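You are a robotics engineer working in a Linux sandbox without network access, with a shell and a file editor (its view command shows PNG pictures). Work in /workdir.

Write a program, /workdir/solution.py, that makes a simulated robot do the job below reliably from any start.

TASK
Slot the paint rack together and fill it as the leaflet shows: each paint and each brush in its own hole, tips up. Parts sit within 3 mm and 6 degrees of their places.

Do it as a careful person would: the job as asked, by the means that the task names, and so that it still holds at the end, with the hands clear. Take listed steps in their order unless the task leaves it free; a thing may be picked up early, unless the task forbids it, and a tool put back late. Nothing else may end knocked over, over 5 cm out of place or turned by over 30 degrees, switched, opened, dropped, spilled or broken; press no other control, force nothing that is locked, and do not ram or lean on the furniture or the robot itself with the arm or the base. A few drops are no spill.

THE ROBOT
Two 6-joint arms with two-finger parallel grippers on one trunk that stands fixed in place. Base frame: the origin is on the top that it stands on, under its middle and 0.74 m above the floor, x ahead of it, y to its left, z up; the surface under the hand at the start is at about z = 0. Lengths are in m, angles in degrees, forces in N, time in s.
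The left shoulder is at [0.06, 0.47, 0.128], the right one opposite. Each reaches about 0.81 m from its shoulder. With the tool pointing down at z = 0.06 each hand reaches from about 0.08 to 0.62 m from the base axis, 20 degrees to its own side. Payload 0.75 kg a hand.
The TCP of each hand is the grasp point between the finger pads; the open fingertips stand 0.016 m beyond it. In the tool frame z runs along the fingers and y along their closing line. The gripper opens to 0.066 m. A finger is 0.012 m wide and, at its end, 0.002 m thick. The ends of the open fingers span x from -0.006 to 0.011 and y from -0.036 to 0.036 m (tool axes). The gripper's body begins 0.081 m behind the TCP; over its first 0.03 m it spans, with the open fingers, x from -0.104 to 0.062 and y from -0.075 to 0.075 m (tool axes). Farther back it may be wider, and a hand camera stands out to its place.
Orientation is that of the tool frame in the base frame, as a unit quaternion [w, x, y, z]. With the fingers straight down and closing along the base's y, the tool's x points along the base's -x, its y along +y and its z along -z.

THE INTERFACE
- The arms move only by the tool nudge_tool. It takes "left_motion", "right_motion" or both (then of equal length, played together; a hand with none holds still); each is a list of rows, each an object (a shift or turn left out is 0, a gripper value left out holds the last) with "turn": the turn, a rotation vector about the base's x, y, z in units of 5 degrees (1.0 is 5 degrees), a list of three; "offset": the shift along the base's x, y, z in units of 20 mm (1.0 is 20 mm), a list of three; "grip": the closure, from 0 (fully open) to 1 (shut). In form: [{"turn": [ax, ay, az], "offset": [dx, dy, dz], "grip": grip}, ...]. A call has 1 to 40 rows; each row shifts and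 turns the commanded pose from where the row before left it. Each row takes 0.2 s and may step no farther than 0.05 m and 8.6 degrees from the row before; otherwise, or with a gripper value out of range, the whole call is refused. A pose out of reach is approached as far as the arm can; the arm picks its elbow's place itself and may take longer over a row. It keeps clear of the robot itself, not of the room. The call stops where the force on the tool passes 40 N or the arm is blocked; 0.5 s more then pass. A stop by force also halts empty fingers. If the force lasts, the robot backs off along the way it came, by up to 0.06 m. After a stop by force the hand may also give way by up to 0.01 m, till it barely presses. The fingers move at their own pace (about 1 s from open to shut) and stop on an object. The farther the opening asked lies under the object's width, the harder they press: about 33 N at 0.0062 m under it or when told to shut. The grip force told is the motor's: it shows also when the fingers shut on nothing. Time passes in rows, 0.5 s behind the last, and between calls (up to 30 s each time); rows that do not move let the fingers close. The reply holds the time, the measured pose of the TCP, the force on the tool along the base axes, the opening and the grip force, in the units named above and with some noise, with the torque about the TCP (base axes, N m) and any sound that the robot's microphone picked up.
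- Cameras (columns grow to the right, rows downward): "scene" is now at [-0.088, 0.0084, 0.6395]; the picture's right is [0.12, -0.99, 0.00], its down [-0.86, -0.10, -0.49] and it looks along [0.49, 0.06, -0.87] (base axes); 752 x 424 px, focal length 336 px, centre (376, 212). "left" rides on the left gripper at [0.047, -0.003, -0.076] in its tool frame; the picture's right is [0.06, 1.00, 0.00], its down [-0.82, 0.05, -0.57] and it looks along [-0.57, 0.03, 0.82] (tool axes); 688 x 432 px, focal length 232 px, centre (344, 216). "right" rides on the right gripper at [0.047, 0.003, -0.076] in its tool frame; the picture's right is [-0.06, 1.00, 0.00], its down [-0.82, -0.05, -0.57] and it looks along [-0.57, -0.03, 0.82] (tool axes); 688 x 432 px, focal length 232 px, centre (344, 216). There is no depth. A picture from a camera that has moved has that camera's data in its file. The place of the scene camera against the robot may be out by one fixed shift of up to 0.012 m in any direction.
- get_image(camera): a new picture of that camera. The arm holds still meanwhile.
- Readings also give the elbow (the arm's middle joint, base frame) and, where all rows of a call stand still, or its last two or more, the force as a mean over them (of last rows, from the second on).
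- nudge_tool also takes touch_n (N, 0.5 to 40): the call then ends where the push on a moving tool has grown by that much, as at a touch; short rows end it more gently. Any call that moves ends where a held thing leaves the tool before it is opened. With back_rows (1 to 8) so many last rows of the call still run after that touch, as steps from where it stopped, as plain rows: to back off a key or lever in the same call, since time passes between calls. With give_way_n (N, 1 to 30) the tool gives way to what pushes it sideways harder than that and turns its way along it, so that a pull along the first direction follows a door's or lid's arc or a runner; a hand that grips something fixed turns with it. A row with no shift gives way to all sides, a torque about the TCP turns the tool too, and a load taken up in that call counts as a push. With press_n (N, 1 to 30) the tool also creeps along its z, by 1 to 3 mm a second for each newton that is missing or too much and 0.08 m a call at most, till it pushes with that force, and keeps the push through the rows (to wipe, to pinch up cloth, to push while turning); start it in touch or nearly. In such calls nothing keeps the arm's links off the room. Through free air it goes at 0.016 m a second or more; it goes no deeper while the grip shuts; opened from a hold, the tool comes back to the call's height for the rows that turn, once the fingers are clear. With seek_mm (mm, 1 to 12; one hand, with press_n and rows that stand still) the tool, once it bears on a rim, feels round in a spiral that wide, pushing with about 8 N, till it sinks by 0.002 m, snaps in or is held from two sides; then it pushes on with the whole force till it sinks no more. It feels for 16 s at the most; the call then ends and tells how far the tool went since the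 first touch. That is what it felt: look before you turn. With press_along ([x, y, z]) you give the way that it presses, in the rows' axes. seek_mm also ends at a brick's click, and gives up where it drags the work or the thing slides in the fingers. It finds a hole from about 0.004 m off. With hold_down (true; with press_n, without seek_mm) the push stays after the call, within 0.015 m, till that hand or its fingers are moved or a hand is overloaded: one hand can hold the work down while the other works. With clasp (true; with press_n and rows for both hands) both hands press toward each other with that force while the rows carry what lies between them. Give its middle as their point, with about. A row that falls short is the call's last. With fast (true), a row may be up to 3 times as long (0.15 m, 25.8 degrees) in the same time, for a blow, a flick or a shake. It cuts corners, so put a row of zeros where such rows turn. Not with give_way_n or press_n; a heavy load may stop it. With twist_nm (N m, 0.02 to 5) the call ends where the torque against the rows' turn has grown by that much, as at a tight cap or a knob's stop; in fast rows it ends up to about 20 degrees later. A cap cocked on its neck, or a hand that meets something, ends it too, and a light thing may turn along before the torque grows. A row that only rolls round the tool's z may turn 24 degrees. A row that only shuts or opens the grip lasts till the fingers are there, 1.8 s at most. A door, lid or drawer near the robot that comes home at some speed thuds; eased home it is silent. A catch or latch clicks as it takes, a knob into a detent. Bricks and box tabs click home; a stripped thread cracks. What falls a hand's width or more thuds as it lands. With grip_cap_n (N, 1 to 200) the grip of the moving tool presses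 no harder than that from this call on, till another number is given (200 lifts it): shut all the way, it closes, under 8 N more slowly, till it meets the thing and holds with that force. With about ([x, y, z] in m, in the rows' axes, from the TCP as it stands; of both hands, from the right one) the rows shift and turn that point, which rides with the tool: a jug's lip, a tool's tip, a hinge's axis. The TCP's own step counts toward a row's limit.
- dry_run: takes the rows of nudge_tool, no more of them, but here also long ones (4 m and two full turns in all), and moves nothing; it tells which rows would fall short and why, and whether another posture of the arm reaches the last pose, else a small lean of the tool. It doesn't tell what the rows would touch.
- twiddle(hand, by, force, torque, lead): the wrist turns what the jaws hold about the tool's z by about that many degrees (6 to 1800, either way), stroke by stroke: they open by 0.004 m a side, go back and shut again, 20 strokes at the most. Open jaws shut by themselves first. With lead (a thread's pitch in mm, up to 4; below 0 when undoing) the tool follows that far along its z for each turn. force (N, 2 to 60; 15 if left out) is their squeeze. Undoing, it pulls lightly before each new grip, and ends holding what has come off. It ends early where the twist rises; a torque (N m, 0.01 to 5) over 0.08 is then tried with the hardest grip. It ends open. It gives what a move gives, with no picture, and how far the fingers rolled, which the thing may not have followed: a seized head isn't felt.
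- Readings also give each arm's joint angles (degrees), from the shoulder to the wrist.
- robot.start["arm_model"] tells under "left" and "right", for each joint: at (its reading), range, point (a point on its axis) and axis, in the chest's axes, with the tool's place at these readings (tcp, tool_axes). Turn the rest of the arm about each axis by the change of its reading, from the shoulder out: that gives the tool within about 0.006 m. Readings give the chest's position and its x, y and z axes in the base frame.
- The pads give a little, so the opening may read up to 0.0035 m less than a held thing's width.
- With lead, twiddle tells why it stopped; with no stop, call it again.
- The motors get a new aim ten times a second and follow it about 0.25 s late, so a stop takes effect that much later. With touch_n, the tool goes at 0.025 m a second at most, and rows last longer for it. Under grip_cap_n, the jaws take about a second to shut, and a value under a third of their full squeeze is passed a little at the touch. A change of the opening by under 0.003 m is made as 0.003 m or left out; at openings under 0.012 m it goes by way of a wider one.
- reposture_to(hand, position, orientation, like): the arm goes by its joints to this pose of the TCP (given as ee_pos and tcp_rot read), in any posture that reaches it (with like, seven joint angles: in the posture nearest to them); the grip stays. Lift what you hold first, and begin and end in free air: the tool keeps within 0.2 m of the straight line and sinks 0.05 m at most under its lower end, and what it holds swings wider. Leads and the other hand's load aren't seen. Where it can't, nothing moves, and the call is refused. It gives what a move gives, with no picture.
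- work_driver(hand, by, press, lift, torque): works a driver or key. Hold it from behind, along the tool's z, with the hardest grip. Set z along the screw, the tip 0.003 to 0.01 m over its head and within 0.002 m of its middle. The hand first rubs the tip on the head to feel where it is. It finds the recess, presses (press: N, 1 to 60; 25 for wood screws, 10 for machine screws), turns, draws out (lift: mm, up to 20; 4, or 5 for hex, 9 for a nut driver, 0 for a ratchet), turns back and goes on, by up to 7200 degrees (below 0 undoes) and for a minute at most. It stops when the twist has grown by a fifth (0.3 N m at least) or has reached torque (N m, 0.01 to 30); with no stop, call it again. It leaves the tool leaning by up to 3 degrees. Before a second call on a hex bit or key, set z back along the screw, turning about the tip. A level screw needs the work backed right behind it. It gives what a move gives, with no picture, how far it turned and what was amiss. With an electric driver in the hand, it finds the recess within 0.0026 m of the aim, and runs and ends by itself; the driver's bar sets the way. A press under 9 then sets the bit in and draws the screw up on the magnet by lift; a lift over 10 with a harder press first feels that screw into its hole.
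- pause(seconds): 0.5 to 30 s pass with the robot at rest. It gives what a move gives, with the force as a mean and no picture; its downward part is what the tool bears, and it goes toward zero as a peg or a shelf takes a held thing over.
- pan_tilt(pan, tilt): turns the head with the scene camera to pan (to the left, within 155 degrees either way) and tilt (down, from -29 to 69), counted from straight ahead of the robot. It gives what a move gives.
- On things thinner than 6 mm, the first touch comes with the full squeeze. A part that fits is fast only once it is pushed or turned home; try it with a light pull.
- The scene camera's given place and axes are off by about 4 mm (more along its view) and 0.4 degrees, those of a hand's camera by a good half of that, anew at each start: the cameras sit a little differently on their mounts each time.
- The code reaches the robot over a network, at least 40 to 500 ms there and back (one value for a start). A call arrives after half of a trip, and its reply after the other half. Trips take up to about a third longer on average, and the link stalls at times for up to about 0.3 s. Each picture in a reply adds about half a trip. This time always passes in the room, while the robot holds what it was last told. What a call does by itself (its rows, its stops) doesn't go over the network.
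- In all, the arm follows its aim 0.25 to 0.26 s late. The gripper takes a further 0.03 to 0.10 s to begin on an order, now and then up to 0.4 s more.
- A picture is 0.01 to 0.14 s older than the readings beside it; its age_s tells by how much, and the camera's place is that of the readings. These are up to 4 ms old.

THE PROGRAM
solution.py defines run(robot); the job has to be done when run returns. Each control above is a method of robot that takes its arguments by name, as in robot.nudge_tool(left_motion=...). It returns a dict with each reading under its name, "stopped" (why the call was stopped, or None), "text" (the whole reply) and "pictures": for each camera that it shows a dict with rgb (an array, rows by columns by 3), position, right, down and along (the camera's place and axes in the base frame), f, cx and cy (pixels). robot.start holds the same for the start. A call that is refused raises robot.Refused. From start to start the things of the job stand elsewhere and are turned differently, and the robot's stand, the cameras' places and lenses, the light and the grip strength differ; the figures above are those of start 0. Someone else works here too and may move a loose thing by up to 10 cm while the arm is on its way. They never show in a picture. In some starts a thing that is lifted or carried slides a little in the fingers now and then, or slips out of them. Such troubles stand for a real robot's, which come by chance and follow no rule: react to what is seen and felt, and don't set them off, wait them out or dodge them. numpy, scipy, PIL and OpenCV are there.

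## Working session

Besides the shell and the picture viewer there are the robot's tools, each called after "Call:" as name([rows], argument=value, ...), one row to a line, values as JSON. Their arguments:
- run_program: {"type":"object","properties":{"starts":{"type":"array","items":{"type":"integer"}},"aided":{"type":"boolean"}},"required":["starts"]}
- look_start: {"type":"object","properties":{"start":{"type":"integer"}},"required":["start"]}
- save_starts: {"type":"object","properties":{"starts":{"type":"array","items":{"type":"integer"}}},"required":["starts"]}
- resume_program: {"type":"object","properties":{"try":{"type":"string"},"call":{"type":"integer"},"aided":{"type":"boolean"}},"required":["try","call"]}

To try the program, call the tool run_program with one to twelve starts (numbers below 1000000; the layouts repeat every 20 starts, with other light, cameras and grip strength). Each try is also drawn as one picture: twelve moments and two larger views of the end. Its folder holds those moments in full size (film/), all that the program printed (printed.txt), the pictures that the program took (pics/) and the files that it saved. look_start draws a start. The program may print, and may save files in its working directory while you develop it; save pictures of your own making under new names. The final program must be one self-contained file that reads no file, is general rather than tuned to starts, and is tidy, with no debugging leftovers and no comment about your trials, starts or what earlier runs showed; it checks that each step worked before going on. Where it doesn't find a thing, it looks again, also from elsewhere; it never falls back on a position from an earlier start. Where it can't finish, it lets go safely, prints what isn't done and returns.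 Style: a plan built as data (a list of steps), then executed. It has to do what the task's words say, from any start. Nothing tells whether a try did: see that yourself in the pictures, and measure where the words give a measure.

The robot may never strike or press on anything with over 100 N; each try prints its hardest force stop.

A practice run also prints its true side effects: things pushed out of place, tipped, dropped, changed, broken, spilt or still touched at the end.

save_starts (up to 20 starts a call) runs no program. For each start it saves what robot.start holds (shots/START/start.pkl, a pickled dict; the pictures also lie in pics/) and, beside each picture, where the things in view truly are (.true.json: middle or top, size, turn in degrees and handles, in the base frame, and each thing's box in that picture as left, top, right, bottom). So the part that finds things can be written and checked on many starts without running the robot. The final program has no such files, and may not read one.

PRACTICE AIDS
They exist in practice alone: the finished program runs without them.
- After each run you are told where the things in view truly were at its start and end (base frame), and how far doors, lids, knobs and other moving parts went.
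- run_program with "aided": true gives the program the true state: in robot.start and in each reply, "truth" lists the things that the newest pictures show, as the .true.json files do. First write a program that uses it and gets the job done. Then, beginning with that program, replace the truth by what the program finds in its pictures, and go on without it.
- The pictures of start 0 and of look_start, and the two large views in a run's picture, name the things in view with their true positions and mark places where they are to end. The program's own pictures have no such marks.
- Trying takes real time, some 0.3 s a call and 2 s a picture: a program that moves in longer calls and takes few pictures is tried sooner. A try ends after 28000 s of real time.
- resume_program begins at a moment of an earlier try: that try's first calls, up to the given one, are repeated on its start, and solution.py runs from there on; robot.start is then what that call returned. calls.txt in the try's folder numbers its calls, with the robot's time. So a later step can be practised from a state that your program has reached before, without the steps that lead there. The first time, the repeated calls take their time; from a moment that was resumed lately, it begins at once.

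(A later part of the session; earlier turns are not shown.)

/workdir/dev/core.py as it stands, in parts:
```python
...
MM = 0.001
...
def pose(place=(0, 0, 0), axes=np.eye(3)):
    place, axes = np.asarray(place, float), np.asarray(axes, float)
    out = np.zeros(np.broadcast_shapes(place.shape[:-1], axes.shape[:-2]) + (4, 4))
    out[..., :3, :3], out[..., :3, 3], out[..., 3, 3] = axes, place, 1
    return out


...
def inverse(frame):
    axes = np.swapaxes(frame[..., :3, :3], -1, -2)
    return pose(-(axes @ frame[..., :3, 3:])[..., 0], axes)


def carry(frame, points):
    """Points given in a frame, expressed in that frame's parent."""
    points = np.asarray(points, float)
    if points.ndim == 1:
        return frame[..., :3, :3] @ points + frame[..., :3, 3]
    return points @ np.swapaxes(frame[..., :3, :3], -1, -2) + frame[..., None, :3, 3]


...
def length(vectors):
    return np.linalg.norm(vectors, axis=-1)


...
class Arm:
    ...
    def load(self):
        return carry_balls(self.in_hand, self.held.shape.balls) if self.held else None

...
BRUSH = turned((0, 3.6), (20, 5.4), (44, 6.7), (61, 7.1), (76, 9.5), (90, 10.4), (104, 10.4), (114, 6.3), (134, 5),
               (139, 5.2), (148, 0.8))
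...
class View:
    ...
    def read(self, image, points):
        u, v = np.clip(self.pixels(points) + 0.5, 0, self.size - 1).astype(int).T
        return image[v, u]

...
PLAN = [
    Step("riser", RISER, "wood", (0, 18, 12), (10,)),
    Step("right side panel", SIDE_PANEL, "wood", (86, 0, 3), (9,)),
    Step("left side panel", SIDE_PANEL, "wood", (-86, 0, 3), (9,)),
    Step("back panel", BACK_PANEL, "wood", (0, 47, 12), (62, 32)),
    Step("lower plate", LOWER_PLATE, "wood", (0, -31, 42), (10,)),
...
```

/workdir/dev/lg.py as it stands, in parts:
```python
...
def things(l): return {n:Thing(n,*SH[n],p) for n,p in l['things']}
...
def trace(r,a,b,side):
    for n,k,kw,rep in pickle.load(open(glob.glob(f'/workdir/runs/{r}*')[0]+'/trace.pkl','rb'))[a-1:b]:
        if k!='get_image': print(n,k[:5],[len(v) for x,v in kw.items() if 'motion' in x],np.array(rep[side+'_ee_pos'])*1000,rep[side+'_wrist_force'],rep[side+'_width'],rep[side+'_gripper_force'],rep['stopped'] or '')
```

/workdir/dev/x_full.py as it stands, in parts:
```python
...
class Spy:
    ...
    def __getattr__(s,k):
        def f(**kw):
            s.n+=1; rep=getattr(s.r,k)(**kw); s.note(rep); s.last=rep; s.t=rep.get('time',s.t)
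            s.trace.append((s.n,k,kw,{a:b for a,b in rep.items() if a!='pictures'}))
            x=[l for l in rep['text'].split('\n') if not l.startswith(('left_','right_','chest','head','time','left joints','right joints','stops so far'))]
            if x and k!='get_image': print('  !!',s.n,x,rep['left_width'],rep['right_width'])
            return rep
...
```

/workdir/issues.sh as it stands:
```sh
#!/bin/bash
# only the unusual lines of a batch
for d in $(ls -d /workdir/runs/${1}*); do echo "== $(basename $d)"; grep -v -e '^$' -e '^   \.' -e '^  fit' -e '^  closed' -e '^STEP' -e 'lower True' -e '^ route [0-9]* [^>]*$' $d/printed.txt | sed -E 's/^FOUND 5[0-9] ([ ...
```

Call:
run_program(starts=[72,73,74,75,76,77,80,81,82,83,84,86], aided=true)

```text
start 72: the program ran to its end; ended at 1644 s after 943 calls; force stops 0; side effects: none; picture: runs/027_start72/film.png
truly, at the start (base frame, m): slotted rack base middle [0.296, -0.025, 0.011], turned -90.0 degrees; riser block middle [0.201, -0.25, 0.015], turned -88.0 degrees; stepped side panel middle [0.404, 0.225, 0.046], turned 170.0 degrees; stepped side panel middle [0.362, 0.232, 0.046], turned 170.0 degrees; notched back panel middle [0.445, 0.218, 0.055], turned -100.0 degrees; upper hole plate middle [0.312, -0.323, 0.017], turned -74.0 degrees; lower hole plate middle [0.087, -0.257, 0.003], turned -80.0 degrees; black paint dropper middle [0.385, 0.124, 0.04], turned -179.0 degrees; grey paint dropper middle [0.233, 0.131, 0.04], turned -25.0 degrees; white paint dropper middle [0.414, -0.032, 0.04], turned -33.0 degrees; yellow paint dropper middle [0.244, 0.275, 0.04], turned 18.0 degrees; brown paint dropper middle [0.119, 0.278, 0.04], turned -4.0 degrees; green paint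 dropper middle [0.319, 0.369, 0.04], turned 99.0 degrees; short orange brush middle [0.48, -0.384, 0.074], turned -79.0 degrees; short teal brush middle [0.47, -0.333, 0.074], turned -79.0 degrees; slotted parts holder middle [0.404, 0.225, 0.013], turned -100.0 degrees
truly, at the end (base frame, m): slotted rack base middle [0.297, -0.028, 0.011], turned -90.0 degrees; riser block middle [0.314, -0.028, 0.027], turned -90.0 degrees; stepped side panel middle [0.296, 0.057, 0.043], turned -90.0 degrees; stepped side panel middle [0.297, -0.115, 0.043], turned -90.0 degrees; notched back panel middle [0.343, -0.029, 0.062], turned 90.0 degrees; upper hole plate middle [0.315, -0.028, 0.077], turned -90.0 degrees; lower hole plate middle [0.266, -0.029, 0.045], turned -90.0 degrees; black paint dropper middle [0.314, 0.031, 0.082], turned 168.0 degrees; grey paint dropper middle [0.314, -0.009, 0.082], turned -144.0 degrees; white paint dropper middle [0.316, -0.048, 0.082], turned -52.0 degrees; yellow paint dropper middle [0.317, -0.088, 0.082], turned 152.0 degrees; brown paint dropper middle [0.267, -0.009, 0.052], turned 176.0 degrees; green paint dropper middle [0.266, -0.049, 0.052], turned -65.0 degrees; short orange brush middle [0.268, 0.032, 0.078], turned 165.0 degrees; short teal brush middle [0.269, -0.091, 0.078], turned 135.0 degrees; brush stand block middle [0.474, -0.359, 0.02], turned 11.0 degrees

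start 73: the program ran to its end; ended at 1520 s after 966 calls; force stops 0; side effects: none; picture: runs/027_start73/film.png
truly, at the start (base frame, m): slotted rack base middle [0.313, 0.027, 0.011], turned -86.0 degrees; riser block middle [0.143, -0.148, 0.015], turned -66.0 degrees; stepped side panel middle [0.416, 0.268, 0.046], turned -173.0 degrees; stepped side panel middle [0.374, 0.263, 0.046], turned -173.0 degrees; notched back panel middle [0.458, 0.273, 0.055], turned -83.0 degrees; upper hole plate middle [0.457, 0.042, 0.003], turned 109.0 degrees; lower hole plate middle [0.316, -0.266, 0.011], turned 45.0 degrees; black paint dropper middle [0.314, 0.224, 0.04], turned 68.0 degrees; grey paint dropper middle [0.549, 0.299, 0.04], turned -130.0 degrees; white paint dropper middle [0.046, 0.165, 0.04], turned -12.0 degrees; yellow paint dropper middle [0.284, 0.392, 0.04], turned 122.0 degrees; brown paint dropper middle [0.295, 0.173, 0.04], turned -30.0 degrees; green paint dropper middle [0.423, 0.415, 0.04], turned 117.0 degrees; slotted parts holder middle [0.416, 0.268, 0.013], turned -83.0 degrees; ribbed parts rest middle [0.381, -0.22, 0.007], turned -90.0 degrees; leaflet middle [0.635, 0.045, 0.133], turned -88.0 degrees
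truly, at the end (base frame, m): slotted rack base middle [0.314, 0.026, 0.011], turned -86.0 degrees; riser block middle [0.332, 0.027, 0.027], turned 94.0 degrees; stepped side panel middle [0.308, 0.112, 0.043], turned -86.0 degrees; stepped side panel middle [0.32, -0.06, 0.043], turned -86.0 degrees; notched back panel middle [0.361, 0.029, 0.062], turned -86.0 degrees; upper hole plate middle [0.332, 0.027, 0.077], turned 94.0 degrees; lower hole plate middle [0.283, 0.024, 0.045], turned -86.0 degrees; black paint dropper middle [0.328, 0.086, 0.082], turned 42.0 degrees; grey paint dropper middle [0.332, 0.047, 0.082], turned 145.0 degrees; white paint dropper middle [0.334, 0.007, 0.082], turned 82.0 degrees; yellow paint dropper middle [0.336, -0.033, 0.082], turned -101.0 degrees; brown paint dropper middle [0.281, 0.044, 0.052], turned -56.0 degrees; green paint dropper middle [0.285, 0.004, 0.052], turned 31.0 degrees; short orange brush middle [0.281, 0.087, 0.078], turned -57.0 degrees; short teal brush middle [0.289, -0.036, 0.078], turned -86.0 degrees; slotted parts holder middle [0.415, 0.268, 0.013], turned -83.0 degrees

start 74: the program ran to its end; ended at 1287 s after 866 calls; force stops 0; side effects: none; picture: runs/027_start74/film.png
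truly, at the start (base frame, m): slotted rack base middle [0.325, -0.005, 0.011], turned -88.0 degrees; riser block middle [0.144, -0.11, 0.015], turned -37.0 degrees; stepped side panel middle [0.386, 0.307, 0.046], turned 154.0 degrees; stepped side panel middle [0.348, 0.325, 0.046], turned 154.0 degrees; notched back panel middle [0.424, 0.288, 0.055], turned -116.0 degrees; upper hole plate middle [0.363, -0.295, 0.016], turned -94.0 degrees; lower hole plate middle [0.281, -0.236, 0.017], turned 95.0 degrees; black paint dropper middle [0.229, 0.221, 0.04], turned -16.0 degrees; grey paint dropper middle [0.057, 0.335, 0.04], turned -172.0 degrees; white paint dropper middle [0.2, 0.144, 0.04], turned 174.0 degrees; yellow paint dropper middle [0.161, 0.051, 0.04], turned -33.0 degrees; brown paint dropper middle [0.169, 0.242, 0.04], turned 63.0 degrees; green paint dropper middle [0.462, -0.083, 0.04], turned -177.0 degrees; short orange brush middle [0.454, -0.33, 0.074], turned -101.0 degrees; short teal brush middle [0.464, -0.279, 0.074], turned -101.0 degrees; ribbed parts rest middle [0.312, -0.227, 0.007], turned -91.0 degrees
truly, at the end (base frame, m): slotted rack base middle [0.326, -0.005, 0.011], turned -88.0 degrees; riser block middle [0.344, -0.004, 0.027], turned -88.0 degrees; stepped side panel middle [0.323, 0.081, 0.043], turned -88.0 degrees; stepped side panel middle [0.329, -0.091, 0.043], turned -88.0 degrees; notched back panel middle [0.373, -0.003, 0.062], turned 92.0 degrees; upper hole plate middle [0.344, -0.005, 0.077], turned -88.0 degrees; lower hole plate middle [0.295, -0.006, 0.045], turned 92.0 degrees; black paint dropper middle [0.342, 0.056, 0.082], turned 121.0 degrees; grey paint dropper middle [0.344, 0.016,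 0.082], turned 100.0 degrees; white paint dropper middle [0.345, -0.024, 0.082], turned -169.0 degrees; yellow paint dropper middle [0.346, -0.064, 0.082], turned 59.0 degrees; brown paint dropper middle [0.295, 0.013, 0.052], turned 46.0 degrees; green paint dropper middle [0.297, -0.026, 0.052], turned -55.0 degrees; short orange brush middle [0.293, 0.054, 0.078], turned 167.0 degrees; short teal brush middle [0.299, -0.069, 0.078], turned 92.0 degrees; slotted parts holder middle [0.386, 0.307, 0.013], turned -117.0 degrees

start 75: the program ran to its end; ended at 1422 s after 899 calls; force stops 0; side effects: none; picture: runs/027_start75/film.png
truly, at the start (base frame, m): slotted rack base middle [0.227, -0.01, 0.011], turned 136.0 degrees; riser block middle [0.211, -0.342, 0.015], turned 85.0 degrees; stepped side panel middle [0.397, 0.221, 0.046], turned -167.0 degrees; stepped side panel middle [0.356, 0.211, 0.046], turned -167.0 degrees; notched back panel middle [0.438, 0.23, 0.055], turned -77.0 degrees; upper hole plate middle [0.356, -0.471, 0.003], turned -12.0 degrees; lower hole plate middle [0.309, -0.243, 0.017], turned -97.0 degrees; black paint dropper middle [0.079, 0.207, 0.04], turned 127.0 degrees; grey paint dropper middle [0.454, -0.008, 0.04], turned -120.0 degrees; white paint dropper middle [0.385, 0.018, 0.04], turned -150.0 degrees; yellow paint dropper middle [0.225, 0.162, 0.04], turned 44.0 degrees; brown paint dropper middle [0.33, 0.328, 0.04], turned -21.0 degrees; green paint dropper middle [0.196, 0.275, 0.04], turned -77.0 degrees; short orange brush middle [0.472, -0.341, 0.074], turned -87.0 degrees; short teal brush middle [0.469, -0.29, 0.074], turned -87.0 degrees; slotted parts holder middle [0.397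, 0.221, 0.013], turned -77.0 degrees
truly, at the end (base frame, m): slotted rack base middle [0.228, -0.01, 0.011], turned 137.0 degrees; stepped side panel middle [0.291, -0.069, 0.043], turned 137.0 degrees; stepped side panel middle [0.166, 0.049, 0.043], turned 137.0 degrees; notched back panel middle [0.196, -0.044, 0.062], turned -43.0 degrees; upper hole plate middle [0.216, -0.023, 0.077], turned 137.0 degrees; lower hole plate middle [0.25, 0.013, 0.045], turned -43.0 degrees; black paint dropper middle [0.26, -0.065, 0.082], turned -66.0 degrees; grey paint dropper middle [0.232, -0.037, 0.082], turned 32.0 degrees; white paint dropper middle [0.202, -0.011, 0.082], turned -74.0 degrees; yellow paint dropper middle [0.174, 0.018, 0.082], turned -145.0 degrees; brown paint dropper middle [0.264, -0.001, 0.052], turned 145.0 degrees; green paint dropper middle [0.235, 0.026, 0.052], turned 74.0 degrees; short orange brush middle [0.291, -0.029, 0.078], turned 115.0 degrees; short teal brush middle [0.207, 0.055, 0.078], turned -28.0 degrees; brush stand block middle [0.47, -0.316, 0.02], turned 3.0 degrees; ribbed parts rest middle [0.348, -0.247, 0.007], turned -97.0 degrees

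start 76: the program ran to its end; ended at 1515 s after 905 calls; force stops 0; side effects: none; picture: runs/027_start76/film.png
truly, at the start (base frame, m): slotted rack base middle [0.347, -0.039, 0.011], turned 31.0 degrees; riser block middle [0.215, -0.273, 0.015], turned -82.0 degrees; stepped side panel middle [0.395, 0.199, 0.046], turned -174.0 degrees; stepped side panel middle [0.354, 0.195, 0.046], turned -174.0 degrees; notched back panel middle [0.437, 0.203, 0.055], turned -84.0 degrees; upper hole plate middle [0.359, -0.332, 0.013], turned 82.0 degrees; lower hole plate middle [0.065, -0.179, 0.003], turned -91.0 degrees; black paint dropper middle [0.067, 0.137, 0.04], turned -117.0 degrees; grey paint dropper middle [0.163, 0.05, 0.04], turned 34.0 degrees; white paint dropper middle [0.252, 0.339, 0.04], turned 105.0 degrees; yellow paint dropper middle [0.212, 0.187, 0.04], turned 10.0 degrees; brown paint dropper middle [0.092, 0.04, 0.04], turned -76.0 degrees; green paint dropper middle [0.131, 0.267, 0.04], turned -92.0 degrees; short orange brush middle [0.447, -0.395, 0.074], turned -86.0 degrees; short teal brush middle [0.443, -0.343, 0.074], turned -86.0 degrees; slotted parts holder middle [0.395, 0.199, 0.013], turned -84.0 degrees
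truly, at the end (base frame, m): slotted rack base middle [0.347, -0.039, 0.011], turned 31.0 degrees; riser block middle [0.338, -0.023, 0.027], turned -149.0 degrees; stepped side panel middle [0.274, -0.084, 0.043], turned 31.0 degrees; stepped side panel middle [0.421, 0.006, 0.043], turned 31.0 degrees; notched back panel middle [0.323, 0.001, 0.062], turned -148.0 degrees; upper hole plate middle [0.338, -0.024, 0.077], turned -149.0 degrees; lower hole plate middle [0.364, -0.065, 0.045], turned 31.0 degrees; black paint dropper middle [0.287, -0.055, 0.082], turned 64.0 degrees; grey paint dropper middle [0.321, -0.033, 0.082], turned 126.0 degrees; white paint dropper middle [0.355, -0.013, 0.082], turned -133.0 degrees; yellow paint dropper middle [0.39, 0.007, 0.082], turned 161.0 degrees; brown paint dropper middle [0.347, -0.075, 0.052], turned 180.0 degrees; green paint dropper middle [0.382, -0.055, 0.052], turned -61.0 degrees; short orange brush middle [0.315, -0.098, 0.078], turned -58.0 degrees; short teal brush middle [0.416, -0.034, 0.078], turned 91.0 degrees; brush stand block middle [0.444, -0.369, 0.02], turned 4.0 degrees

start 77: the program ran to its end; ended at 1725 s after 944 calls; force stops 0; side effects: none; picture: runs/027_start77/film.png
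truly, at the start (base frame, m): slotted rack base middle [0.346, 0.025, 0.011], turned -90.0 degrees; riser block middle [0.169, -0.24, 0.015], turned -125.0 degrees; stepped side panel middle [0.361, 0.263, 0.046], turned -179.0 degrees; stepped side panel middle [0.319, 0.262, 0.046], turned -179.0 degrees; notched back panel middle [0.403, 0.264, 0.055], turned -89.0 degrees; upper hole plate middle [0.487, -0.032, 0.003], turned -92.0 degrees; lower hole plate middle [0.361, -0.262, 0.017], turned -87.0 degrees; black paint dropper middle [0.175, 0.222, 0.04], turned 174.0 degrees; grey paint dropper middle [0.073, 0.247, 0.04], turned -78.0 degrees; white paint dropper middle [0.184, 0.069, 0.04], turned 62.0 degrees; yellow paint dropper middle [0.264, 0.4, 0.04], turned 152.0 degrees; brown paint dropper middle [0.232, 0.073, 0.04], turned 56.0 degrees; green paint dropper middle [0.486, 0.357, 0.04], turned 62.0 degrees; short orange brush middle [0.573, -0.301, 0.074], turned -59.0 degrees; short teal brush middle [0.546, -0.255, 0.074], turned -59.0 degrees; slotted parts holder middle [0.361, 0.263, 0.013], turned -89.0 degrees
truly, at the end (base frame, m): slotted rack base middle [0.346, 0.025, 0.011], turned -90.0 degrees; riser block middle [0.365, 0.026, 0.027], turned 90.0 degrees; stepped side panel middle [0.347, -0.061, 0.043], turned -90.0 degrees; stepped side panel middle [0.347, 0.111, 0.043], turned -90.0 degrees; notched back panel middle [0.393, 0.025, 0.062], turned 90.0 degrees; upper hole plate middle [0.365, 0.025, 0.077], turned -90.0 degrees; lower hole plate middle [0.316, 0.024, 0.045], turned 90.0 degrees; black paint dropper middle [0.366, 0.084, 0.082], turned -36.0 degrees; grey paint dropper middle [0.365, 0.044, 0.082],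 turned -170.0 degrees; white paint dropper middle [0.365, 0.004, 0.082], turned 3.0 degrees; yellow paint dropper middle [0.366, -0.035, 0.082], turned -13.0 degrees; brown paint dropper middle [0.316, 0.044, 0.052], turned 174.0 degrees; green paint dropper middle [0.317, 0.003, 0.052], turned -148.0 degrees; short orange brush middle [0.315, 0.086, 0.078], turned -16.0 degrees; short teal brush middle [0.319, -0.038, 0.078], turned -45.0 degrees; slotted parts holder middle [0.36, 0.263, 0.013], turned -89.0 degrees

start 80: the program ran to its end; ended at 1319 s after 929 calls; force stops 0; side effects: none; picture: runs/027_start80/film.png
truly, at the start (base frame, m): slotted rack base middle [0.267, -0.019, 0.011], turned -87.0 degrees; riser block middle [0.022, -0.143, 0.015], turned 64.0 degrees; stepped side panel middle [0.315, 0.213, 0.046], turned -166.0 degrees; stepped side panel middle [0.274, 0.203, 0.046], turned -166.0 degrees; notched back panel middle [0.356, 0.223, 0.055], turned -76.0 degrees; upper hole plate middle [0.426, -0.127, 0.003], turned 84.0 degrees; lower hole plate middle [0.357, -0.342, 0.017], turned 53.0 degrees; black paint dropper middle [0.26, 0.363, 0.04], turned -143.0 degrees; grey paint dropper middle [0.116, -0.094, 0.04], turned -83.0 degrees; white paint dropper middle [0.466, 0.004, 0.04], turned 92.0 degrees; yellow paint dropper middle [0.089, 0.286, 0.04], turned 84.0 degrees; brown paint dropper middle [0.397, 0.027, 0.04], turned -99.0 degrees; green paint dropper middle [0.131, 0.186, 0.04], turned 13.0 degrees; short orange brush middle [0.494, -0.339, 0.074], turned -113.0 degrees; short teal brush middle [0.514, -0.291, 0.074], turned -113.0 degrees; slotted parts holder middle [0.315, 0.213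, 0.013], turned -76.0 degrees
truly, at the end (base frame, m): slotted rack base middle [0.267, -0.019, 0.011], turned -87.0 degrees; riser block middle [0.285, -0.018, 0.027], turned -87.0 degrees; stepped side panel middle [0.272, -0.105, 0.043], turned -87.0 degrees; stepped side panel middle [0.262, 0.067, 0.043], turned -87.0 degrees; notched back panel middle [0.314, -0.016, 0.062], turned -87.0 degrees; upper hole plate middle [0.285, -0.018, 0.077], turned -87.0 degrees; lower hole plate middle [0.236, -0.021, 0.045], turned 93.0 degrees; black paint dropper middle [0.282, 0.042, 0.082], turned -140.0 degrees; grey paint dropper middle [0.285, 0.002, 0.082], turned -34.0 degrees; white paint dropper middle [0.287, -0.038, 0.082], turned 80.0 degrees; yellow paint dropper middle [0.289, -0.078, 0.082], turned -108.0 degrees; brown paint dropper middle [0.236, -0.001, 0.052], turned -51.0 degrees; green paint dropper middle [0.237, -0.042, 0.052], turned -13.0 degrees; short orange brush middle [0.235, 0.041, 0.078], turned -72.0 degrees; short teal brush middle [0.242, -0.082, 0.078], turned 93.0 degrees; ribbed parts rest middle [0.331, -0.27, 0.007], turned -90.0 degrees

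start 81: the program ran to its end; ended at 1376 s after 984 calls; force stops 0; side effects: none; picture: runs/027_start81/film.png
truly, at the start (base frame, m): slotted rack base middle [0.166, 0.026, 0.011], turned -73.0 degrees; riser block middle [0.207, -0.278, 0.015], turned 174.0 degrees; stepped side panel middle [0.421, 0.308, 0.046], turned 155.0 degrees; stepped side panel middle [0.383, 0.326, 0.046], turned 155.0 degrees; notched back panel middle [0.459, 0.29, 0.055], turned -115.0 degrees; upper hole plate middle [0.367, -0.255, 0.015], turned 80.0 degrees; lower hole plate middle [0.62, -0.361, 0.003], turned -108.0 degrees; black paint dropper middle [0.328, 0.029, 0.04], turned -25.0 degrees; grey paint dropper middle [0.293, 0.409, 0.04], turned 88.0 degrees; white paint dropper middle [0.301, 0.242, 0.04], turned 58.0 degrees; yellow paint dropper middle [0.274, 0.189, 0.04], turned 177.0 degrees; brown paint dropper middle [0.384, 0.04, 0.04], turned -136.0 degrees; green paint dropper middle [0.439, 0.092, 0.04], turned -130.0 degrees; short orange brush middle [0.498, -0.306, 0.074], turned -103.0 degrees; short teal brush middle [0.51, -0.255, 0.074], turned -103.0 degrees; ribbed parts rest middle [0.386, -0.217, 0.007], turned -93.0 degrees
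truly, at the end (base frame, m): slotted rack base middle [0.166, 0.026, 0.011], turned -73.0 degrees; riser block middle [0.184, 0.03, 0.027], turned -73.0 degrees; stepped side panel middle [0.191, -0.057, 0.043], turned -73.0 degrees; stepped side panel middle [0.142, 0.108, 0.043], turned -73.0 degrees; notched back panel middle [0.212, 0.039, 0.062], turned -73.0 degrees; upper hole plate middle [0.184, 0.031, 0.077], turned 107.0 degrees; lower hole plate middle [0.138, 0.017, 0.045], turned 107.0 degrees; black paint dropper middle [0.168, 0.088, 0.082], turned -54.0 degrees; grey paint dropper middle [0.178, 0.049, 0.082], turned -45.0 degrees; white paint dropper middle [0.19, 0.011, 0.082], turned 45.0 degrees; yellow paint dropper middle [0.202, -0.027, 0.082], turned -16.0 degrees; brown paint dropper middle [0.132, 0.035, 0.052], turned -104.0 degrees; green paint dropper middle [0.144, -0.003, 0.052], turned -53.0 degrees; short orange brush middle [0.121, 0.075, 0.078], turned -58.0 degrees; short teal brush middle [0.154, -0.04, 0.078], turned -44.0 degrees; slotted parts holder middle [0.42, 0.309, 0.013], turned -115.0 degrees

start 82: the program ran to its end; ended at 1668 s after 990 calls; force stops 0; side effects: none; picture: runs/027_start82/film.png
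truly, at the start (base frame, m): slotted rack base middle [0.207, 0.018, 0.011], turned -64.0 degrees; riser block middle [0.041, -0.182, 0.015], turned 19.0 degrees; stepped side panel middle [0.34, 0.275, 0.046], turned -178.0 degrees; stepped side panel middle [0.298, 0.274, 0.046], turned -178.0 degrees; notched back panel middle [0.382, 0.277, 0.055], turned -88.0 degrees; upper hole plate middle [0.368, -0.227, 0.01], turned 89.0 degrees; lower hole plate middle [0.21, -0.286, 0.012], turned -69.0 degrees; black paint dropper middle [0.339, 0.136, 0.04], turned -90.0 degrees; grey paint dropper middle [-0.001, 0.185, 0.04], turned 9.0 degrees; white paint dropper middle [0.349, 0.031, 0.04], turned 167.0 degrees; yellow paint dropper middle [0.226, 0.411, 0.04], turned -41.0 degrees; brown paint dropper middle [0.174, 0.27, 0.04], turned 11.0 degrees; green paint dropper middle [0.382, -0.04, 0.04], turned 29.0 degrees; short orange brush middle [0.437, -0.296, 0.074], turned -109.0 degrees; short teal brush middle [0.454, -0.247, 0.074], turned -109.0 degrees; slotted parts holder middle [0.34, 0.275, 0.013], turned -88.0 degrees
truly, at the end (base frame, m): slotted rack base middle [0.208, 0.019, 0.011], turned -64.0 degrees; riser block middle [0.224, 0.026, 0.027], turned 116.0 degrees; stepped side panel middle [0.246, -0.058, 0.043], turned -64.0 degrees; stepped side panel middle [0.17, 0.096, 0.043], turned -64.0 degrees; notched back panel middle [0.25, 0.039, 0.062], turned -64.0 degrees; upper hole plate middle [0.225, 0.027, 0.077], turned 116.0 degrees; lower hole plate middle [0.18, 0.005, 0.045], turned -64.0 degrees; black paint dropper middle [0.198, 0.081, 0.082], turned -124.0 degrees; grey paint dropper middle [0.216, 0.044, 0.082], turned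 35.0 degrees; white paint dropper middle [0.235, 0.008, 0.082], turned 163.0 degrees; yellow paint dropper middle [0.252, -0.028, 0.082], turned 15.0 degrees; brown paint dropper middle [0.172, 0.023, 0.052], turned 98.0 degrees; green paint dropper middle [0.19, -0.012, 0.052], turned -154.0 degrees; short orange brush middle [0.154, 0.062, 0.078], turned -64.0 degrees; short teal brush middle [0.207, -0.047, 0.078], turned -63.0 degrees; brush stand block middle [0.444, -0.272, 0.02], turned -20.0 degrees

start 83: the program ran to its end; ended at 1487 s after 1015 calls; force stops 0; side effects: none; picture: runs/027_start83/film.png
truly, at the start (base frame, m): slotted rack base middle [0.264, -0.024, 0.011], turned -93.0 degrees; riser block middle [0.142, -0.259, 0.015], turned 22.0 degrees; stepped side panel middle [0.388, 0.265, 0.046], turned 165.0 degrees; stepped side panel middle [0.348, 0.276, 0.046], turned 165.0 degrees; notched back panel middle [0.429, 0.255, 0.055], turned -105.0 degrees; upper hole plate middle [0.388, -0.276, 0.017], turned -102.0 degrees; lower hole plate middle [0.284, -0.317, 0.012], turned 79.0 degrees; black paint dropper middle [0.378, 0.013, 0.04], turned -33.0 degrees; grey paint dropper middle [0.431, 0.029, 0.04], turned -70.0 degrees; white paint dropper middle [0.097, 0.35, 0.04], turned -28.0 degrees; yellow paint dropper middle [0.353, 0.123, 0.04], turned -96.0 degrees; brown paint dropper middle [0.02, 0.077, 0.04], turned 156.0 degrees; green paint dropper middle [0.434, -0.125, 0.04], turned -97.0 degrees; short orange brush middle [0.499, -0.339, 0.074], turned -98.0 degrees; short teal brush middle [0.506, -0.287, 0.074], turned -98.0 degrees; ribbed parts rest middle [0.35, -0.269, 0.007], turned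 -102.0 degrees
truly, at the end (base frame, m): slotted rack base middle [0.264, -0.024, 0.011], turned -93.0 degrees; riser block middle [0.282, -0.025, 0.027], turned -93.0 degrees; stepped side panel middle [0.269, 0.062, 0.043], turned -93.0 degrees; stepped side panel middle [0.26, -0.11, 0.043], turned -93.0 degrees; notched back panel middle [0.312, -0.026, 0.062], turned -93.0 degrees; upper hole plate middle [0.283, -0.025, 0.077], turned -93.0 degrees; lower hole plate middle [0.234, -0.022, 0.045], turned 87.0 degrees; black paint dropper middle [0.286, 0.036, 0.082], turned 8.0 degrees; grey paint dropper middle [0.284, -0.004, 0.082], turned -12.0 degrees; white paint dropper middle [0.282, -0.045, 0.082], turned -148.0 degrees; yellow paint dropper middle [0.28, -0.085, 0.082], turned 7.0 degrees; brown paint dropper middle [0.236, -0.002, 0.052], turned -133.0 degrees; green paint dropper middle [0.233, -0.041, 0.052], turned -12.0 degrees; short orange brush middle [0.237, 0.038, 0.078], turned -33.0 degrees; short teal brush middle [0.23, -0.082, 0.078], turned -17.0 degrees; ribbed parts rest middle [0.354, -0.268, 0.007], turned -101.0 degrees

start 84: the program ran to its end; ended at 1968 s after 1127 calls; force stops 0; side effects: none; picture: runs/027_start84/film.png
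truly, at the start (base frame, m): slotted rack base middle [0.296, -0.025, 0.011], turned -90.0 degrees; riser block middle [0.165, -0.223, 0.015], turned 21.0 degrees; stepped side panel middle [0.382, 0.216, 0.046], turned 169.0 degrees; stepped side panel middle [0.34, 0.224, 0.046], turned 169.0 degrees; notched back panel middle [0.423, 0.208, 0.055], turned -101.0 degrees; upper hole plate middle [0.405, -0.089, 0.003], turned -93.0 degrees; lower hole plate middle [0.282, -0.387, 0.014], turned -15.0 degrees; black paint dropper middle [0.448, 0.04, 0.04], turned 83.0 degrees; grey paint dropper middle [0.263, 0.361, 0.04], turned -116.0 degrees; white paint dropper middle [0.398, 0.055, 0.04], turned -141.0 degrees; yellow paint dropper middle [0.064, 0.327, 0.04], turned 108.0 degrees; brown paint dropper middle [0.202, 0.132, 0.04], turned 27.0 degrees; green paint dropper middle [0.232, 0.283, 0.04], turned 27.0 degrees; short orange brush middle [0.498, -0.318, 0.074], turned -93.0 degrees; short teal brush middle [0.5, -0.266, 0.074], turned -93.0 degrees; slotted parts holder middle [0.382, 0.216, 0.013], turned -101.0 degrees
truly, at the end (base frame, m): slotted rack base middle [0.3, -0.034, 0.011], turned -91.0 degrees; riser block middle [0.318, -0.033, 0.027], turned -91.0 degrees; stepped side panel middle [0.301, 0.052, 0.043], turned -91.0 degrees; stepped side panel middle [0.299, -0.12, 0.043], turned -91.0 degrees; notched back panel middle [0.348, -0.034, 0.062], turned 89.0 degrees; upper hole plate middle [0.319, -0.034, 0.077], turned 89.0 degrees; lower hole plate middle [0.27, -0.034, 0.045], turned 89.0 degrees; black paint dropper middle [0.32, 0.026, 0.082], turned 82.0 degrees; grey paint dropper middle [0.319, -0.014, 0.082],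 turned 93.0 degrees; white paint dropper middle [0.319, -0.054, 0.082], turned -98.0 degrees; yellow paint dropper middle [0.319, -0.094, 0.082], turned -58.0 degrees; brown paint dropper middle [0.271, -0.013, 0.052], turned -139.0 degrees; green paint dropper middle [0.271, -0.054, 0.052], turned -109.0 degrees; short orange brush middle [0.272, 0.028, 0.078], turned -60.0 degrees; short teal brush middle [0.271, -0.093, 0.078], turned 104.0 degrees; ribbed parts rest middle [0.38, -0.322, 0.007], turned -100.0 degrees

start 86: the program ran to its end; ended at 1336 s after 894 calls; force stops 0; side effects: none; picture: runs/027_start86/film.png
truly, at the start (base frame, m): slotted rack base middle [0.377, 0.03, 0.011], turned -87.0 degrees; riser block middle [0.129, -0.106, 0.015], turned -109.0 degrees; stepped side panel middle [0.433, 0.237, 0.046], turned -176.0 degrees; stepped side panel middle [0.391, 0.234, 0.046], turned -176.0 degrees; notched back panel middle [0.475, 0.24, 0.055], turned -86.0 degrees; upper hole plate middle [0.429, -0.212, 0.017], turned -58.0 degrees; lower hole plate middle [0.327, -0.247, 0.012], turned 122.0 degrees; black paint dropper middle [0.317, 0.197, 0.04], turned 5.0 degrees; grey paint dropper middle [0.412, 0.385, 0.04], turned -120.0 degrees; white paint dropper middle [0.175, 0.21, 0.04], turned -172.0 degrees; yellow paint dropper middle [0.241, 0.197, 0.04], turned 137.0 degrees; brown paint dropper middle [0.159, 0.289, 0.04], turned 93.0 degrees; green paint dropper middle [0.192, 0.059, 0.04], turned -57.0 degrees; short orange brush middle [0.615, -0.269, 0.074], turned -64.0 degrees; short teal brush middle [0.593, -0.222, 0.074], turned -64.0 degrees; slotted parts holder middle [0.433, 0.237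, 0.013], turned -86.0 degrees
truly, at the end (base frame, m): slotted rack base middle [0.378, 0.03, 0.011], turned -87.0 degrees; riser block middle [0.396, 0.031, 0.027], turned -87.0 degrees; stepped side panel middle [0.373, 0.116, 0.043], turned -87.0 degrees; stepped side panel middle [0.383, -0.056, 0.043], turned -87.0 degrees; notched back panel middle [0.424, 0.033, 0.062], turned -87.0 degrees; upper hole plate middle [0.396, 0.031, 0.077], turned -87.0 degrees; lower hole plate middle [0.347, 0.028, 0.045], turned -87.0 degrees; black paint dropper middle [0.393, 0.091, 0.082], turned 143.0 degrees; grey paint dropper middle [0.395, 0.051, 0.082], turned 63.0 degrees; white paint dropper middle [0.398, 0.011, 0.082], turned 56.0 degrees; yellow paint dropper middle [0.4, -0.029, 0.082], turned 5.0 degrees; brown paint dropper middle [0.346, 0.049, 0.052], turned 156.0 degrees; green paint dropper middle [0.349, 0.01, 0.052], turned -99.0 degrees; short orange brush middle [0.344, 0.089, 0.078], turned -27.0 degrees; short teal brush middle [0.353, -0.029, 0.078], turned -27.0 degrees; slotted parts holder middle [0.433, 0.237, 0.013], turned -86.0 degrees
```

```bash
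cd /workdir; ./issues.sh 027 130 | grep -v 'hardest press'
```

```text
== 027_start72
      2 white paint: it has turned in the fingers
END 943 1646 73
== 027_start73
 lower False 264 28 [-1.9 -0.7 31.9 -0.4  1.1 -0. ] tips [ 2.6  0.3 71.9] 0.0053
END 966 1546 67
== 027_start74
END 866 1380 67
== 027_start75
 lower False 199 14 [-0.9  0.3  7.7 -0.4 -0.4 -0. ] tips [  0.1 -20.3  26.4] 0.0049
END 899 1467 65
== 027_start76
END 905 1583 66
== 027_start77
 route 367 _r[0,0,3]w44l20>l[0,0,3]w14l0
END 944 1658 69
== 027_start80
 route 114 l[0,30,52]w6l30>r[0,6,50]w6l50
END 929 1401 71
== 027_start81
 lower False 261 34 [-0.  -0.3 27.7 -0.4  0.1 -0.1] tips [ 1.4  0.1 72.1] 0.0055
 lower False 300 33 [-0.9  0.3 31.2  0.4  0.6  0. ] tips [ 0.9  0.1 72.4] 0.0055
END 984 1478 71
== 027_start82
riser: the riser is not where it was
GONE ['riser'] 22 24
GONE ['riser'] 22 38
FOUND 117 3 riser [  41.8 -122.5    0.     0.3    0.1   28.4]0.99
lower plate: the fingers did not close on it
END 990 1598 69
== 027_start83
riser: the riser is not where it was
GONE ['riser'] 22 24
GONE ['riser'] 22 36
FOUND 112 2 riser [ 177.5 -209.9   -0.1    0.4    0.1   20.5]1.00
      2 lower plate: the fingers did not close on it
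END 1015 1521 76
== 027_start84
PUT DOWN upper plate 59
 lower False 310 36 [-1.7  4.7 13.4  0.6 -0.6  0.3] tips [-0.7 -0.1 73. ] 0.0053
back panel: the base is not where it was
GONE ['base'] 83 85
GONE ['base'] 83 92
FOUND 388 0 base [298.9 -30.4   0.   -0.1   0.2 -90.6]0.87
back panel: the left arm can't go straight there
 route 407 l[0,0,71]w5l1>r[94,0,24]w8l90>l[0,0,72]w6l20
END 1127 1863 75
== 027_start86
END 894 1390 71
```

```bash
cd /workdir; cat > dev/endcheck.py <<'E'
import sys; sys.path.insert(0,'/workdir')
from dev.lg import *
def end(d):
    L=pickle.load(open(d+'/log.pkl','rb')); T={}
    for l in L[-6:]:
        for t in l['truth'] or []: T[t['name'],tuple(t['centre']) if 'side' in t['name'] else 0]=t
    T=list(T.values()); B=dict(L[-1]['things'])['base']; D=things(L[-1]); o=[]
    for p in PLAN[6:]:
        c=[t for t in T if p.name.split()[0] in t['name']]
        if not c: continue
        e=carry(inverse(B),c[0]['centre'])[:2]/MM-p.place[:2]
        if p.shape is BRUSH:
            m=inverse(B)@D[p.name].pose
            o.append(f"{p.name[0]} true {length(e):.1f} t{c[0]['tilt']} | own {length(carry(m,(0,0,.074))[:2]/MM-p.place[:2]):.1f} foot {m[:2,3]/MM-p.place[:2]};")
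        elif length(e)>2: o.append(f"{p.name[:3]} {length(e):.1f} t{c[0]['tilt']};")
    return ' '.join(o)
for x in sys.argv[1:]:
    for d in sorted(glob.glob(f'runs/{x}*')):
        try: print(d[14:],end(d))
        except Exception as e: print(d[14:],'-')
E
python3 - 025 027 < dev/endcheck.py
```

```text
45 bla 5.0 t0; gre 4.1 t0; whi 5.1 t0; yel 4.1 t0; bro 5.4 t0; gre 4.4 t0; o true 7.2 t3 | own 1.4 foot [-3.   0.6]; t true 3.4 t2 | own 1.9 foot [-0.5 -0.1];
47 bla 4.3 t0; gre 4.5 t0; whi 3.6 t0; yel 3.7 t0; bro 2.9 t0; gre 4.0 t0; o true 2.8 t3 | own 2.0 foot [ 0.9 -2.4]; t true 3.1 t0 | own 0.9 foot [-0.5  1.5];
48 bla 3.4 t0; gre 3.2 t0; whi 3.9 t0; yel 4.6 t0; bro 3.7 t0; gre 5.4 t0; o true 6.1 t3 | own 2.5 foot [-0.1  1.7]; t true 6.0 t3 | own 2.9 foot [ 0.6 -0.2];
50 bla 196.7 t0; gre 209.9 t0; whi 184.6 t0; yel 282.9 t0; bro 387.5 t0; gre 260.5 t0; o true 462.1 t0 | own 460.6 foot [432.1 160.8]; t true 316.1 t0 | own 313.2 foot [261.6 173.5];
52 bla 3.2 t0; gre 2.2 t0; whi 2.5 t0; yel 2.2 t0; bro 3.2 t0; gre 3.5 t0; o true 4.5 t2 | own 2.0 foot [-0.6  0.4]; t true 4.8 t3 | own 3.0 foot [-1.4  0.3];
53 bla 4.7 t0; gre 4.5 t0; whi 5.4 t0; yel 5.2 t0; bro 5.4 t0; gre 6.2 t0; o true 4.4 t2 | own 1.4 foot [ 1.5 -0.3]; t true 3.9 t3 | own 2.4 foot [ 0.3 -0.7];
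54 bla 4.4 t0; gre 3.9 t0; whi 4.1 t0; yel 4.0 t0; bro 3.8 t0; gre 3.0 t0; o true 4.9 t3 | own 2.0 foot [-1.8  1.3]; t true 4.2 t3 | own 1.9 foot [-2.1 -0.7];
55 bla 5.4 t0; gre 5.1 t0; whi 4.7 t0; yel 5.1 t0; bro 5.9 t0; gre 4.9 t0; o true 4.6 t1 | own 0.8 foot [1.2 1.4]; t true 6.2 t0 | own 0.6 foot [ 0.5 -0. ];
56 bla 2.9 t0; gre 2.9 t0; whi 3.0 t0; yel 3.2 t0; bro 3.5 t0; gre 3.6 t0; o true 6.4 t2 | own 2.7 foot [ 0.1 -1. ]; t true 3.6 t0 | own 0.9 foot [-2.  -1.1];
57 bla 3.1 t0; gre 2.4 t0; bro 2.7 t0; gre 2.6 t0; o true 1.5 t0 | own 1.1 foot [-0.5  0.6]; t true 2.4 t2 | own 1.8 foot [-0.2  0.1];
58 bla 3.0 t0; gre 2.9 t0; whi 4.9 t0; yel 4.9 t0; bro 4.1 t0; gre 4.0 t0; o true 6.7 t3 | own 2.3 foot [ 1.  -0.1]; t true 4.3 t0 | own 0.7 foot [-0.8  0.4];
59 bla 2.0 t0; gre 2.2 t0; whi 3.2 t0; yel 2.4 t0; bro 3.0 t0; o true 2.2 t3 | own 0.5 foot [-0.1 -0.2]; t true 3.5 t1 | own 1.8 foot [-0.5  0.1];
72 whi 2.4 t0; yel 3.0 t0; bro 2.4 t0; o true 3.9 t2 | own 1.3 foot [ 1.2 -1.3]; t true 4.0 t3 | own 3.0 foot [-0.5 -0.5];
73 gre 2.8 t0; whi 2.4 t0; yel 2.1 t0; bro 2.5 t0; gre 2.6 t0; o true 6.1 t4 | own 0.8 foot [ 0.4 -0.7]; t true 3.2 t2 | own 2.1 foot [-0.2  0.2];
74 bla 2.3 t0; gre 2.9 t0; whi 2.4 t0; yel 2.0 t0; bro 2.7 t0; gre 3.3 t0; o true 2.2 t0 | own 2.1 foot [-0.9  0.9]; t true 4.6 t2 | own 2.5 foot [-1.4  0.1];
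75 bla 3.0 t0; gre 3.5 t0; whi 2.2 t0; yel 3.7 t0; bro 4.0 t0; gre 3.6 t0; o true 4.7 t2 | own 1.8 foot [-2.7 -0.8]; t true 5.0 t1 | own 2.0 foot [-0.9  0.7];
76 bla 6.6 t0; gre 7.8 t0; whi 7.1 t0; yel 6.6 t0; bro 7.8 t0; gre 7.4 t0; o true 6.9 t3 | own 1.3 foot [-0.8 -1.5]; t true 7.7 t1 | own 0.2 foot [-1.5 -1.3];
77 gre 2.3 t0; whi 2.3 t0; yel 2.4 t0; bro 2.4 t0; o true 4.3 t2 | own 2.9 foot [-0.4 -0.4]; t true 1.2 t4 | own 2.6 foot [-0.7 -0.1];
80 bla 3.8 t0; gre 3.5 t0; whi 3.6 t0; yel 3.7 t0; bro 3.5 t0; gre 3.3 t0; o true 5.3 t3 | own 2.9 foot [ 0.1 -0.5]; t true 2.1 t2 | own 2.5 foot [ 0.1 -0.6];
81 bla 7.0 t0; gre 7.5 t0; whi 7.2 t0; yel 6.9 t0; bro 7.6 t0; gre 7.4 t0; o true 6.0 t0 | own 0.3 foot [ 0.3 -0.2]; t true 5.8 t0 | own 1.2 foot [-1.   0.8];
82 bla 4.2 t0; gre 4.5 t0; whi 3.8 t0; yel 4.0 t0; bro 4.1 t0; gre 3.1 t0; o true 3.4 t3 | own 2.9 foot [ 2.  -0.3]; t true 3.2 t1 | own 1.7 foot [1.2 1.8];
83 bla 2.8 t0; gre 2.9 t0; whi 3.6 t0; yel 3.7 t0; bro 4.0 t0; gre 2.7 t0; o true 3.1 t0 | own 1.0 foot [-1.4  0.7]; t true 2.6 t1 | own 1.0 foot [-0.7  0.5];
84 bla 3.4 t0; gre 3.2 t0; whi 3.4 t0; yel 3.7 t0; bro 3.4 t0; gre 4.6 t0; o true 3.1 t2 | own 2.3 foot [0.1 0.4]; t true 4.2 t2 | own 2.2 foot [-1.7  0. ];
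86 bla 3.1 t0; gre 3.3 t0; whi 2.7 t0; yel 2.9 t0; bro 3.5 t0; gre 3.7 t0; o true 3.5 t0 | own 1.9 foot [ 0.9 -0.3]; t true 3.9 t4 | own 4.2 foot [0. 0.];
```

```bash
cd /workdir; python3 - <<'E'
s=open('dev/endcheck.py').read()
s=s.replace("    for p in PLAN[6:]:","""    E=[]
    for n,t in D.items():
        k='side' if 'side' in n else n.split()[0]
        if k in('base','riser','side','back','upper','lower'): E+=sorted([np.array(x['centre'])-carry(t.pose,np.mean(t.shape.bounds,0)) for x in T if k in x['name']],key=length)[:1]
    B=pose(np.mean(E,0)*(1,1,0))@B
    for p in PLAN[6:]:""").replace("elif length(e)>2:","elif 99>length(e)>1.6:")
open('dev/endcheck.py','w').write(s)
E
python3 - 025 027 < dev/endcheck.py | sed 's/ | own//g; s/ true//g;s/foot //g'
```

```text
45 o 4.0 t3 5.5 [-7.3 -1.3]; t 2.0 t2 6.2 [-4.8 -2. ];
47 o 3.5 t3 5.3 [-2.9 -1.5]; t 1.3 t0 4.7 [-4.3  2.3];
48 gre 1.7 t0; o 3.2 t3 2.9 [-3.6  0.7]; t 2.4 t3 0.9 [-2.9 -1.3];
50 o 460.2 t0 458.8 [432.4 154.6]; t 312.8 t0 310.0 [261.9 167.2];
52 o 2.7 t2 0.3 [-2.8  0.3]; t 2.9 t3 2.3 [-3.6  0.1];
53 o 2.9 t2 6.8 [2.  5.4]; t 3.0 t3 7.8 [0.9 5. ];
54 whi 1.6 t0; o 2.6 t3 5.0 [-3.1  5.4]; t 3.5 t3 5.3 [-3.3  3.3];
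55 whi 1.7 t0; o 2.2 t1 7.1 [-4.9  3. ]; t 1.1 t0 5.8 [-5.6  1.7];
56 o 3.9 t2 1.5 [-2.3 -1.8]; t 1.1 t0 3.4 [-4.4 -1.8];
57 o 1.0 t0 2.9 [-1.3  2.6]; t 1.2 t2 1.7 [-1.   2.1];
58 o 2.9 t3 1.5 [ 3.8 -2.6]; t 0.6 t0 3.3 [ 2.1 -2.1];
59 o 2.7 t3 2.2 [1.9 0.5]; t 2.8 t1 2.8 [1.5 0.7];
72 yel 2.1 t0; o 2.9 t2 0.8 [ 2. -2.]; t 3.7 t3 3.1 [ 0.3 -1.2];
73 o 3.9 t4 2.6 [ 2.6 -1.4]; t 1.7 t2 2.1 [ 2.  -0.4];
74 o 0.2 t0 2.8 [-0.3 -1.1]; t 3.6 t2 2.9 [-0.8 -1.8];
75 whi 1.9 t0; yel 1.8 t0; o 2.3 t2 4.2 [-6.3  1.1]; t 1.7 t1 3.7 [-4.5  2.6];
76 o 3.2 t3 5.6 [-5.5 -6.5]; t 1.3 t1 6.8 [-6.3 -6.2];
77 bla 1.8 t0; gre 2.3 t0; o 1.2 t2 2.0 [1.7 2.1]; t 4.4 t4 5.0 [1.4 2.4];
80 o 3.1 t3 5.2 [3.6 1.5]; t 2.7 t2 6.5 [3.6 1.5];
81 o 1.5 t0 6.7 [-6.1  1.5]; t 0.8 t0 7.9 [-7.4  2.5];
82 whi 2.0 t0; o 2.9 t3 6.8 [1. 4.]; t 1.9 t1 5.8 [0.2 6.1];
83 o 0.5 t0 3.8 [-3.7 -1.5]; t 0.6 t1 4.2 [-2.9 -1.7];
84 gre 1.9 t0; o 2.1 t2 2.0 [-2.7 -0.7]; t 2.3 t2 3.9 [-4.5 -1.1];
86 gre 1.9 t0; o 0.7 t0 4.2 [2.4 2.6]; t 3.3 t4 5.9 [1.5 2.9];
```

```bash
cd /workdir; python3 - <<'E'
from dev.lg import *
for r,k in(('027_start73','orange'),('025_start45','orange'),('025_start56','orange'),('027_start77','teal'),('027_start74','teal'),('027_start72','teal')):
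    TR=pickle.load(open(f'runs/{r}/trace.pkl','rb')); last=None; o=[]
    for n,_,kw,rep in TR[-140:]:
        c=[t for t in rep.get('truth') or [] if k in t['name']]; b=[t for t in rep.get('truth') or [] if 'lower' in t['name']]
        if c and b and c[0]['centre'][2]<.082 and length(np.subtract(c[0]['centre'],b[0]['centre']))<.08:
            w=min(rep.get('left_width',1),rep.get('right_width',1))
            x=(tuple(np.round(np.subtract(c[0]['centre'],b[0]['centre'])*1000).astype(int).tolist()),c[0]['tilt'],'H' if w<.011 else '')
            if x!=last and w<1: o.append(f"{rep['time']:.0f}s{x[2]}{x[0]}t{x[1]}".replace(' ','')); last=x
    print(r,b[0]['yaw'] if b else '',*o)
print(c[0])
E
```

```text
027_start73 -86.0 1377sH(-4,60,35)t0 1378sH(-5,59,34)t1 1379sH(-5,59,33)t1 1380sH(-4,60,33)t1 1387s(-5,59,33)t0 1428sH(-5,59,33)t0 1475sH(-3,63,33)t4 1476sH(-2,62,33)t4 1484sH(-2,63,33)t4 1486sH(-2,62,33)t4 1495sH(-2,63,33)t4 1496s(-2,63,33)t4
025_start45 -94.0 1373sH(-3,-57,34)t3 1374sH(-3,-58,34)t3 1375sH(-3,-58,33)t3 1376sH(-2,-57,33)t3 1379sH(-3,-57,33)t3 1381sH(-2,-57,35)t3 1382s(-3,-60,33)t2 1427sH(-3,-60,33)t2 1498sH(-1,-57,33)t4 1504sH(-1,-58,33)t3 1508sH(-1,-57,33)t3 1514s(-1,-57,33)t3
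025_start56 -149.0 1216sH(-51,-32,35)t0 1217sH(-50,-32,35)t0 1218sH(-51,-32,33)t0 1219sH(-51,-31,33)t0 1223s(-50,-29,33)t2 1257sH(-50,-29,33)t2 1301sH(-51,-29,33)t2 1303sH(-51,-28,33)t2 1304sH(-50,-28,33)t2 1308s(-50,-28,33)t2
027_start77 90.0 1685sH(0,-60,33)t0 1687sH(0,-59,33)t0 1692sH(1,-59,33)t0 1694s(2,-59,33)t2 1718s(3,-62,33)t4
027_start74 92.0 1255sH(2,-60,35)t1 1256sH(2,-60,34)t1 1257sH(2,-60,33)t1 1258sH(2,-59,33)t1 1258sH(2,-60,33)t1 1262sH(2,-60,34)t0 1263s(4,-63,33)t2
027_start72 -90.0 1611sH(1,-61,34)t1 1612sH(1,-60,33)t1 1617s(3,-62,33)t3
{'name': 'short teal brush', 'centre': [0.269, -0.091, 0.078], 'size': [0.011, 0.011, 0.148], 'yaw': 135.0, 'tilt': 3, 'foot_top_z': [0.004, 0.152]}
```

```bash
cd /workdir; cat > dev/release.py <<'E'
import sys; sys.path.insert(0,'/workdir')
from dev.lg import *
for d in [d for x in sys.argv[1:] for d in sorted(glob.glob(f'runs/{x}*'))]:
    TR=pickle.load(open(f'{d}/trace.pkl','rb')); o=[]
    for k in('orange','teal'):
        S=[]
        for n,_,kw,rep in TR[-250:]:
            c=[t for t in rep.get('truth') or [] if k in t['name']]
            if c and 'left_width' in rep: S.append((n,min(rep['left_width'],rep['right_width']),c[0],[t for t in rep['truth'] if 'lower' in t['name']]))
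        for i in range(3,len(S)-2):
            if S[i-1][1]<.011 and S[i][1]>.012 and S[i][3] and length(np.subtract(S[i][2]['centre'],S[i][3][0]['centre']))<.075:
                c0=np.array(S[i-2][2]['centre'])
                o.append(k[0]+' '+' '.join(f"t{s[2]['tilt']}"+(f"z{s[2]['centre'][2]*1000-78:.0f}" if s[2]['centre'][2]!=.078 else '') for s in S[i-2:i+3])+f" >t{S[-1][2]['tilt']}"); break
    print(d[14:],' | '.join(o))
E
python3 - 025 027 < dev/release.py
```

```text
45 o t3 t3z2 t2 t2 t2 >t3 | t t0 t0z1 t2 t2 t2 >t2
47 o t2 t2 t3 t3 t3 >t3 | t t0 t0 t0 t0 t0 >t0
48 o t0 t0 t3 t3 t3 >t3 | t t1 t1 t3 t3 t3 >t3
50 
52 o t1 t1 t2 t2 t2 >t2 | t t0 t0 t3 t3 t3 >t3
53 o t1 t1 t2 t2 t2 >t2 | t t1 t1 t3 t3 t3 >t3
54 o t1 t1 t3 t3 t3 >t3 | t t1 t1 t2 t3 t3 >t3
55 o t1 t1z1 t1 t1 t1 >t1 | t t1 t1 t0 t0 t0 >t0
56 o t0 t0 t2 t2 t2 >t2 | t t1 t1 t1 t0 t0 >t0
57 o t1 t1z1 t0 t0 t0 >t0 | t t1 t1 t1 t1 t1 >t2
58 o t1 t2 t3 t3 t3 >t3 | t t1 t1 t0 t0 t0 >t0
59 o t1 t1 t0 t0 t0 >t3 | t t1 t2 t2 t1 t1 >t1
72 o t2 t2 t2 t2 t2 >t2 | t t1 t1 t3 t3 t3 >t3
73 o t1 t1 t0 t0 t0 >t4 | t t0 t1z1 t2 t2 t2 >t2
74 o t1 t1 t2 t2 t2 >t0 | t t1 t0z1 t2 t2 t2 >t2
75 o t1 t1 t2 t2 t2 >t2 | t t1 t1 t1 t1 t1 >t1
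76 o t1 t1 t1 t1 t1 >t3 | t t1 t1 t1 t1 t1 >t1
77 o t1 t1z1 t2 t2 t2 >t2 | t t0 t0 t2 t2 t2 >t4
80 o t1 t1 t3 t3 t3 >t3 | t t0 t0 t2 t2 t2 >t2
81 o t1 t1 t0 t0 t0 >t0 | t t1 t1 t0 t0 t0 >t0
82 o t1 t1 t3 t3 t3 >t3 | t t1 t1 t1 t1 t1 >t1
83 o t1 t1 t1 t1 t1 >t0 | t t1 t1 t1 t1 t1 >t1
84 o t0 t0 t2 t2 t2 >t2 | t t2 t2 t2 t2 t2 >t2
86 o t1 t1 t2 t2 t2 >t0 | t t1 t1 t4 t4 t4 >t4
```

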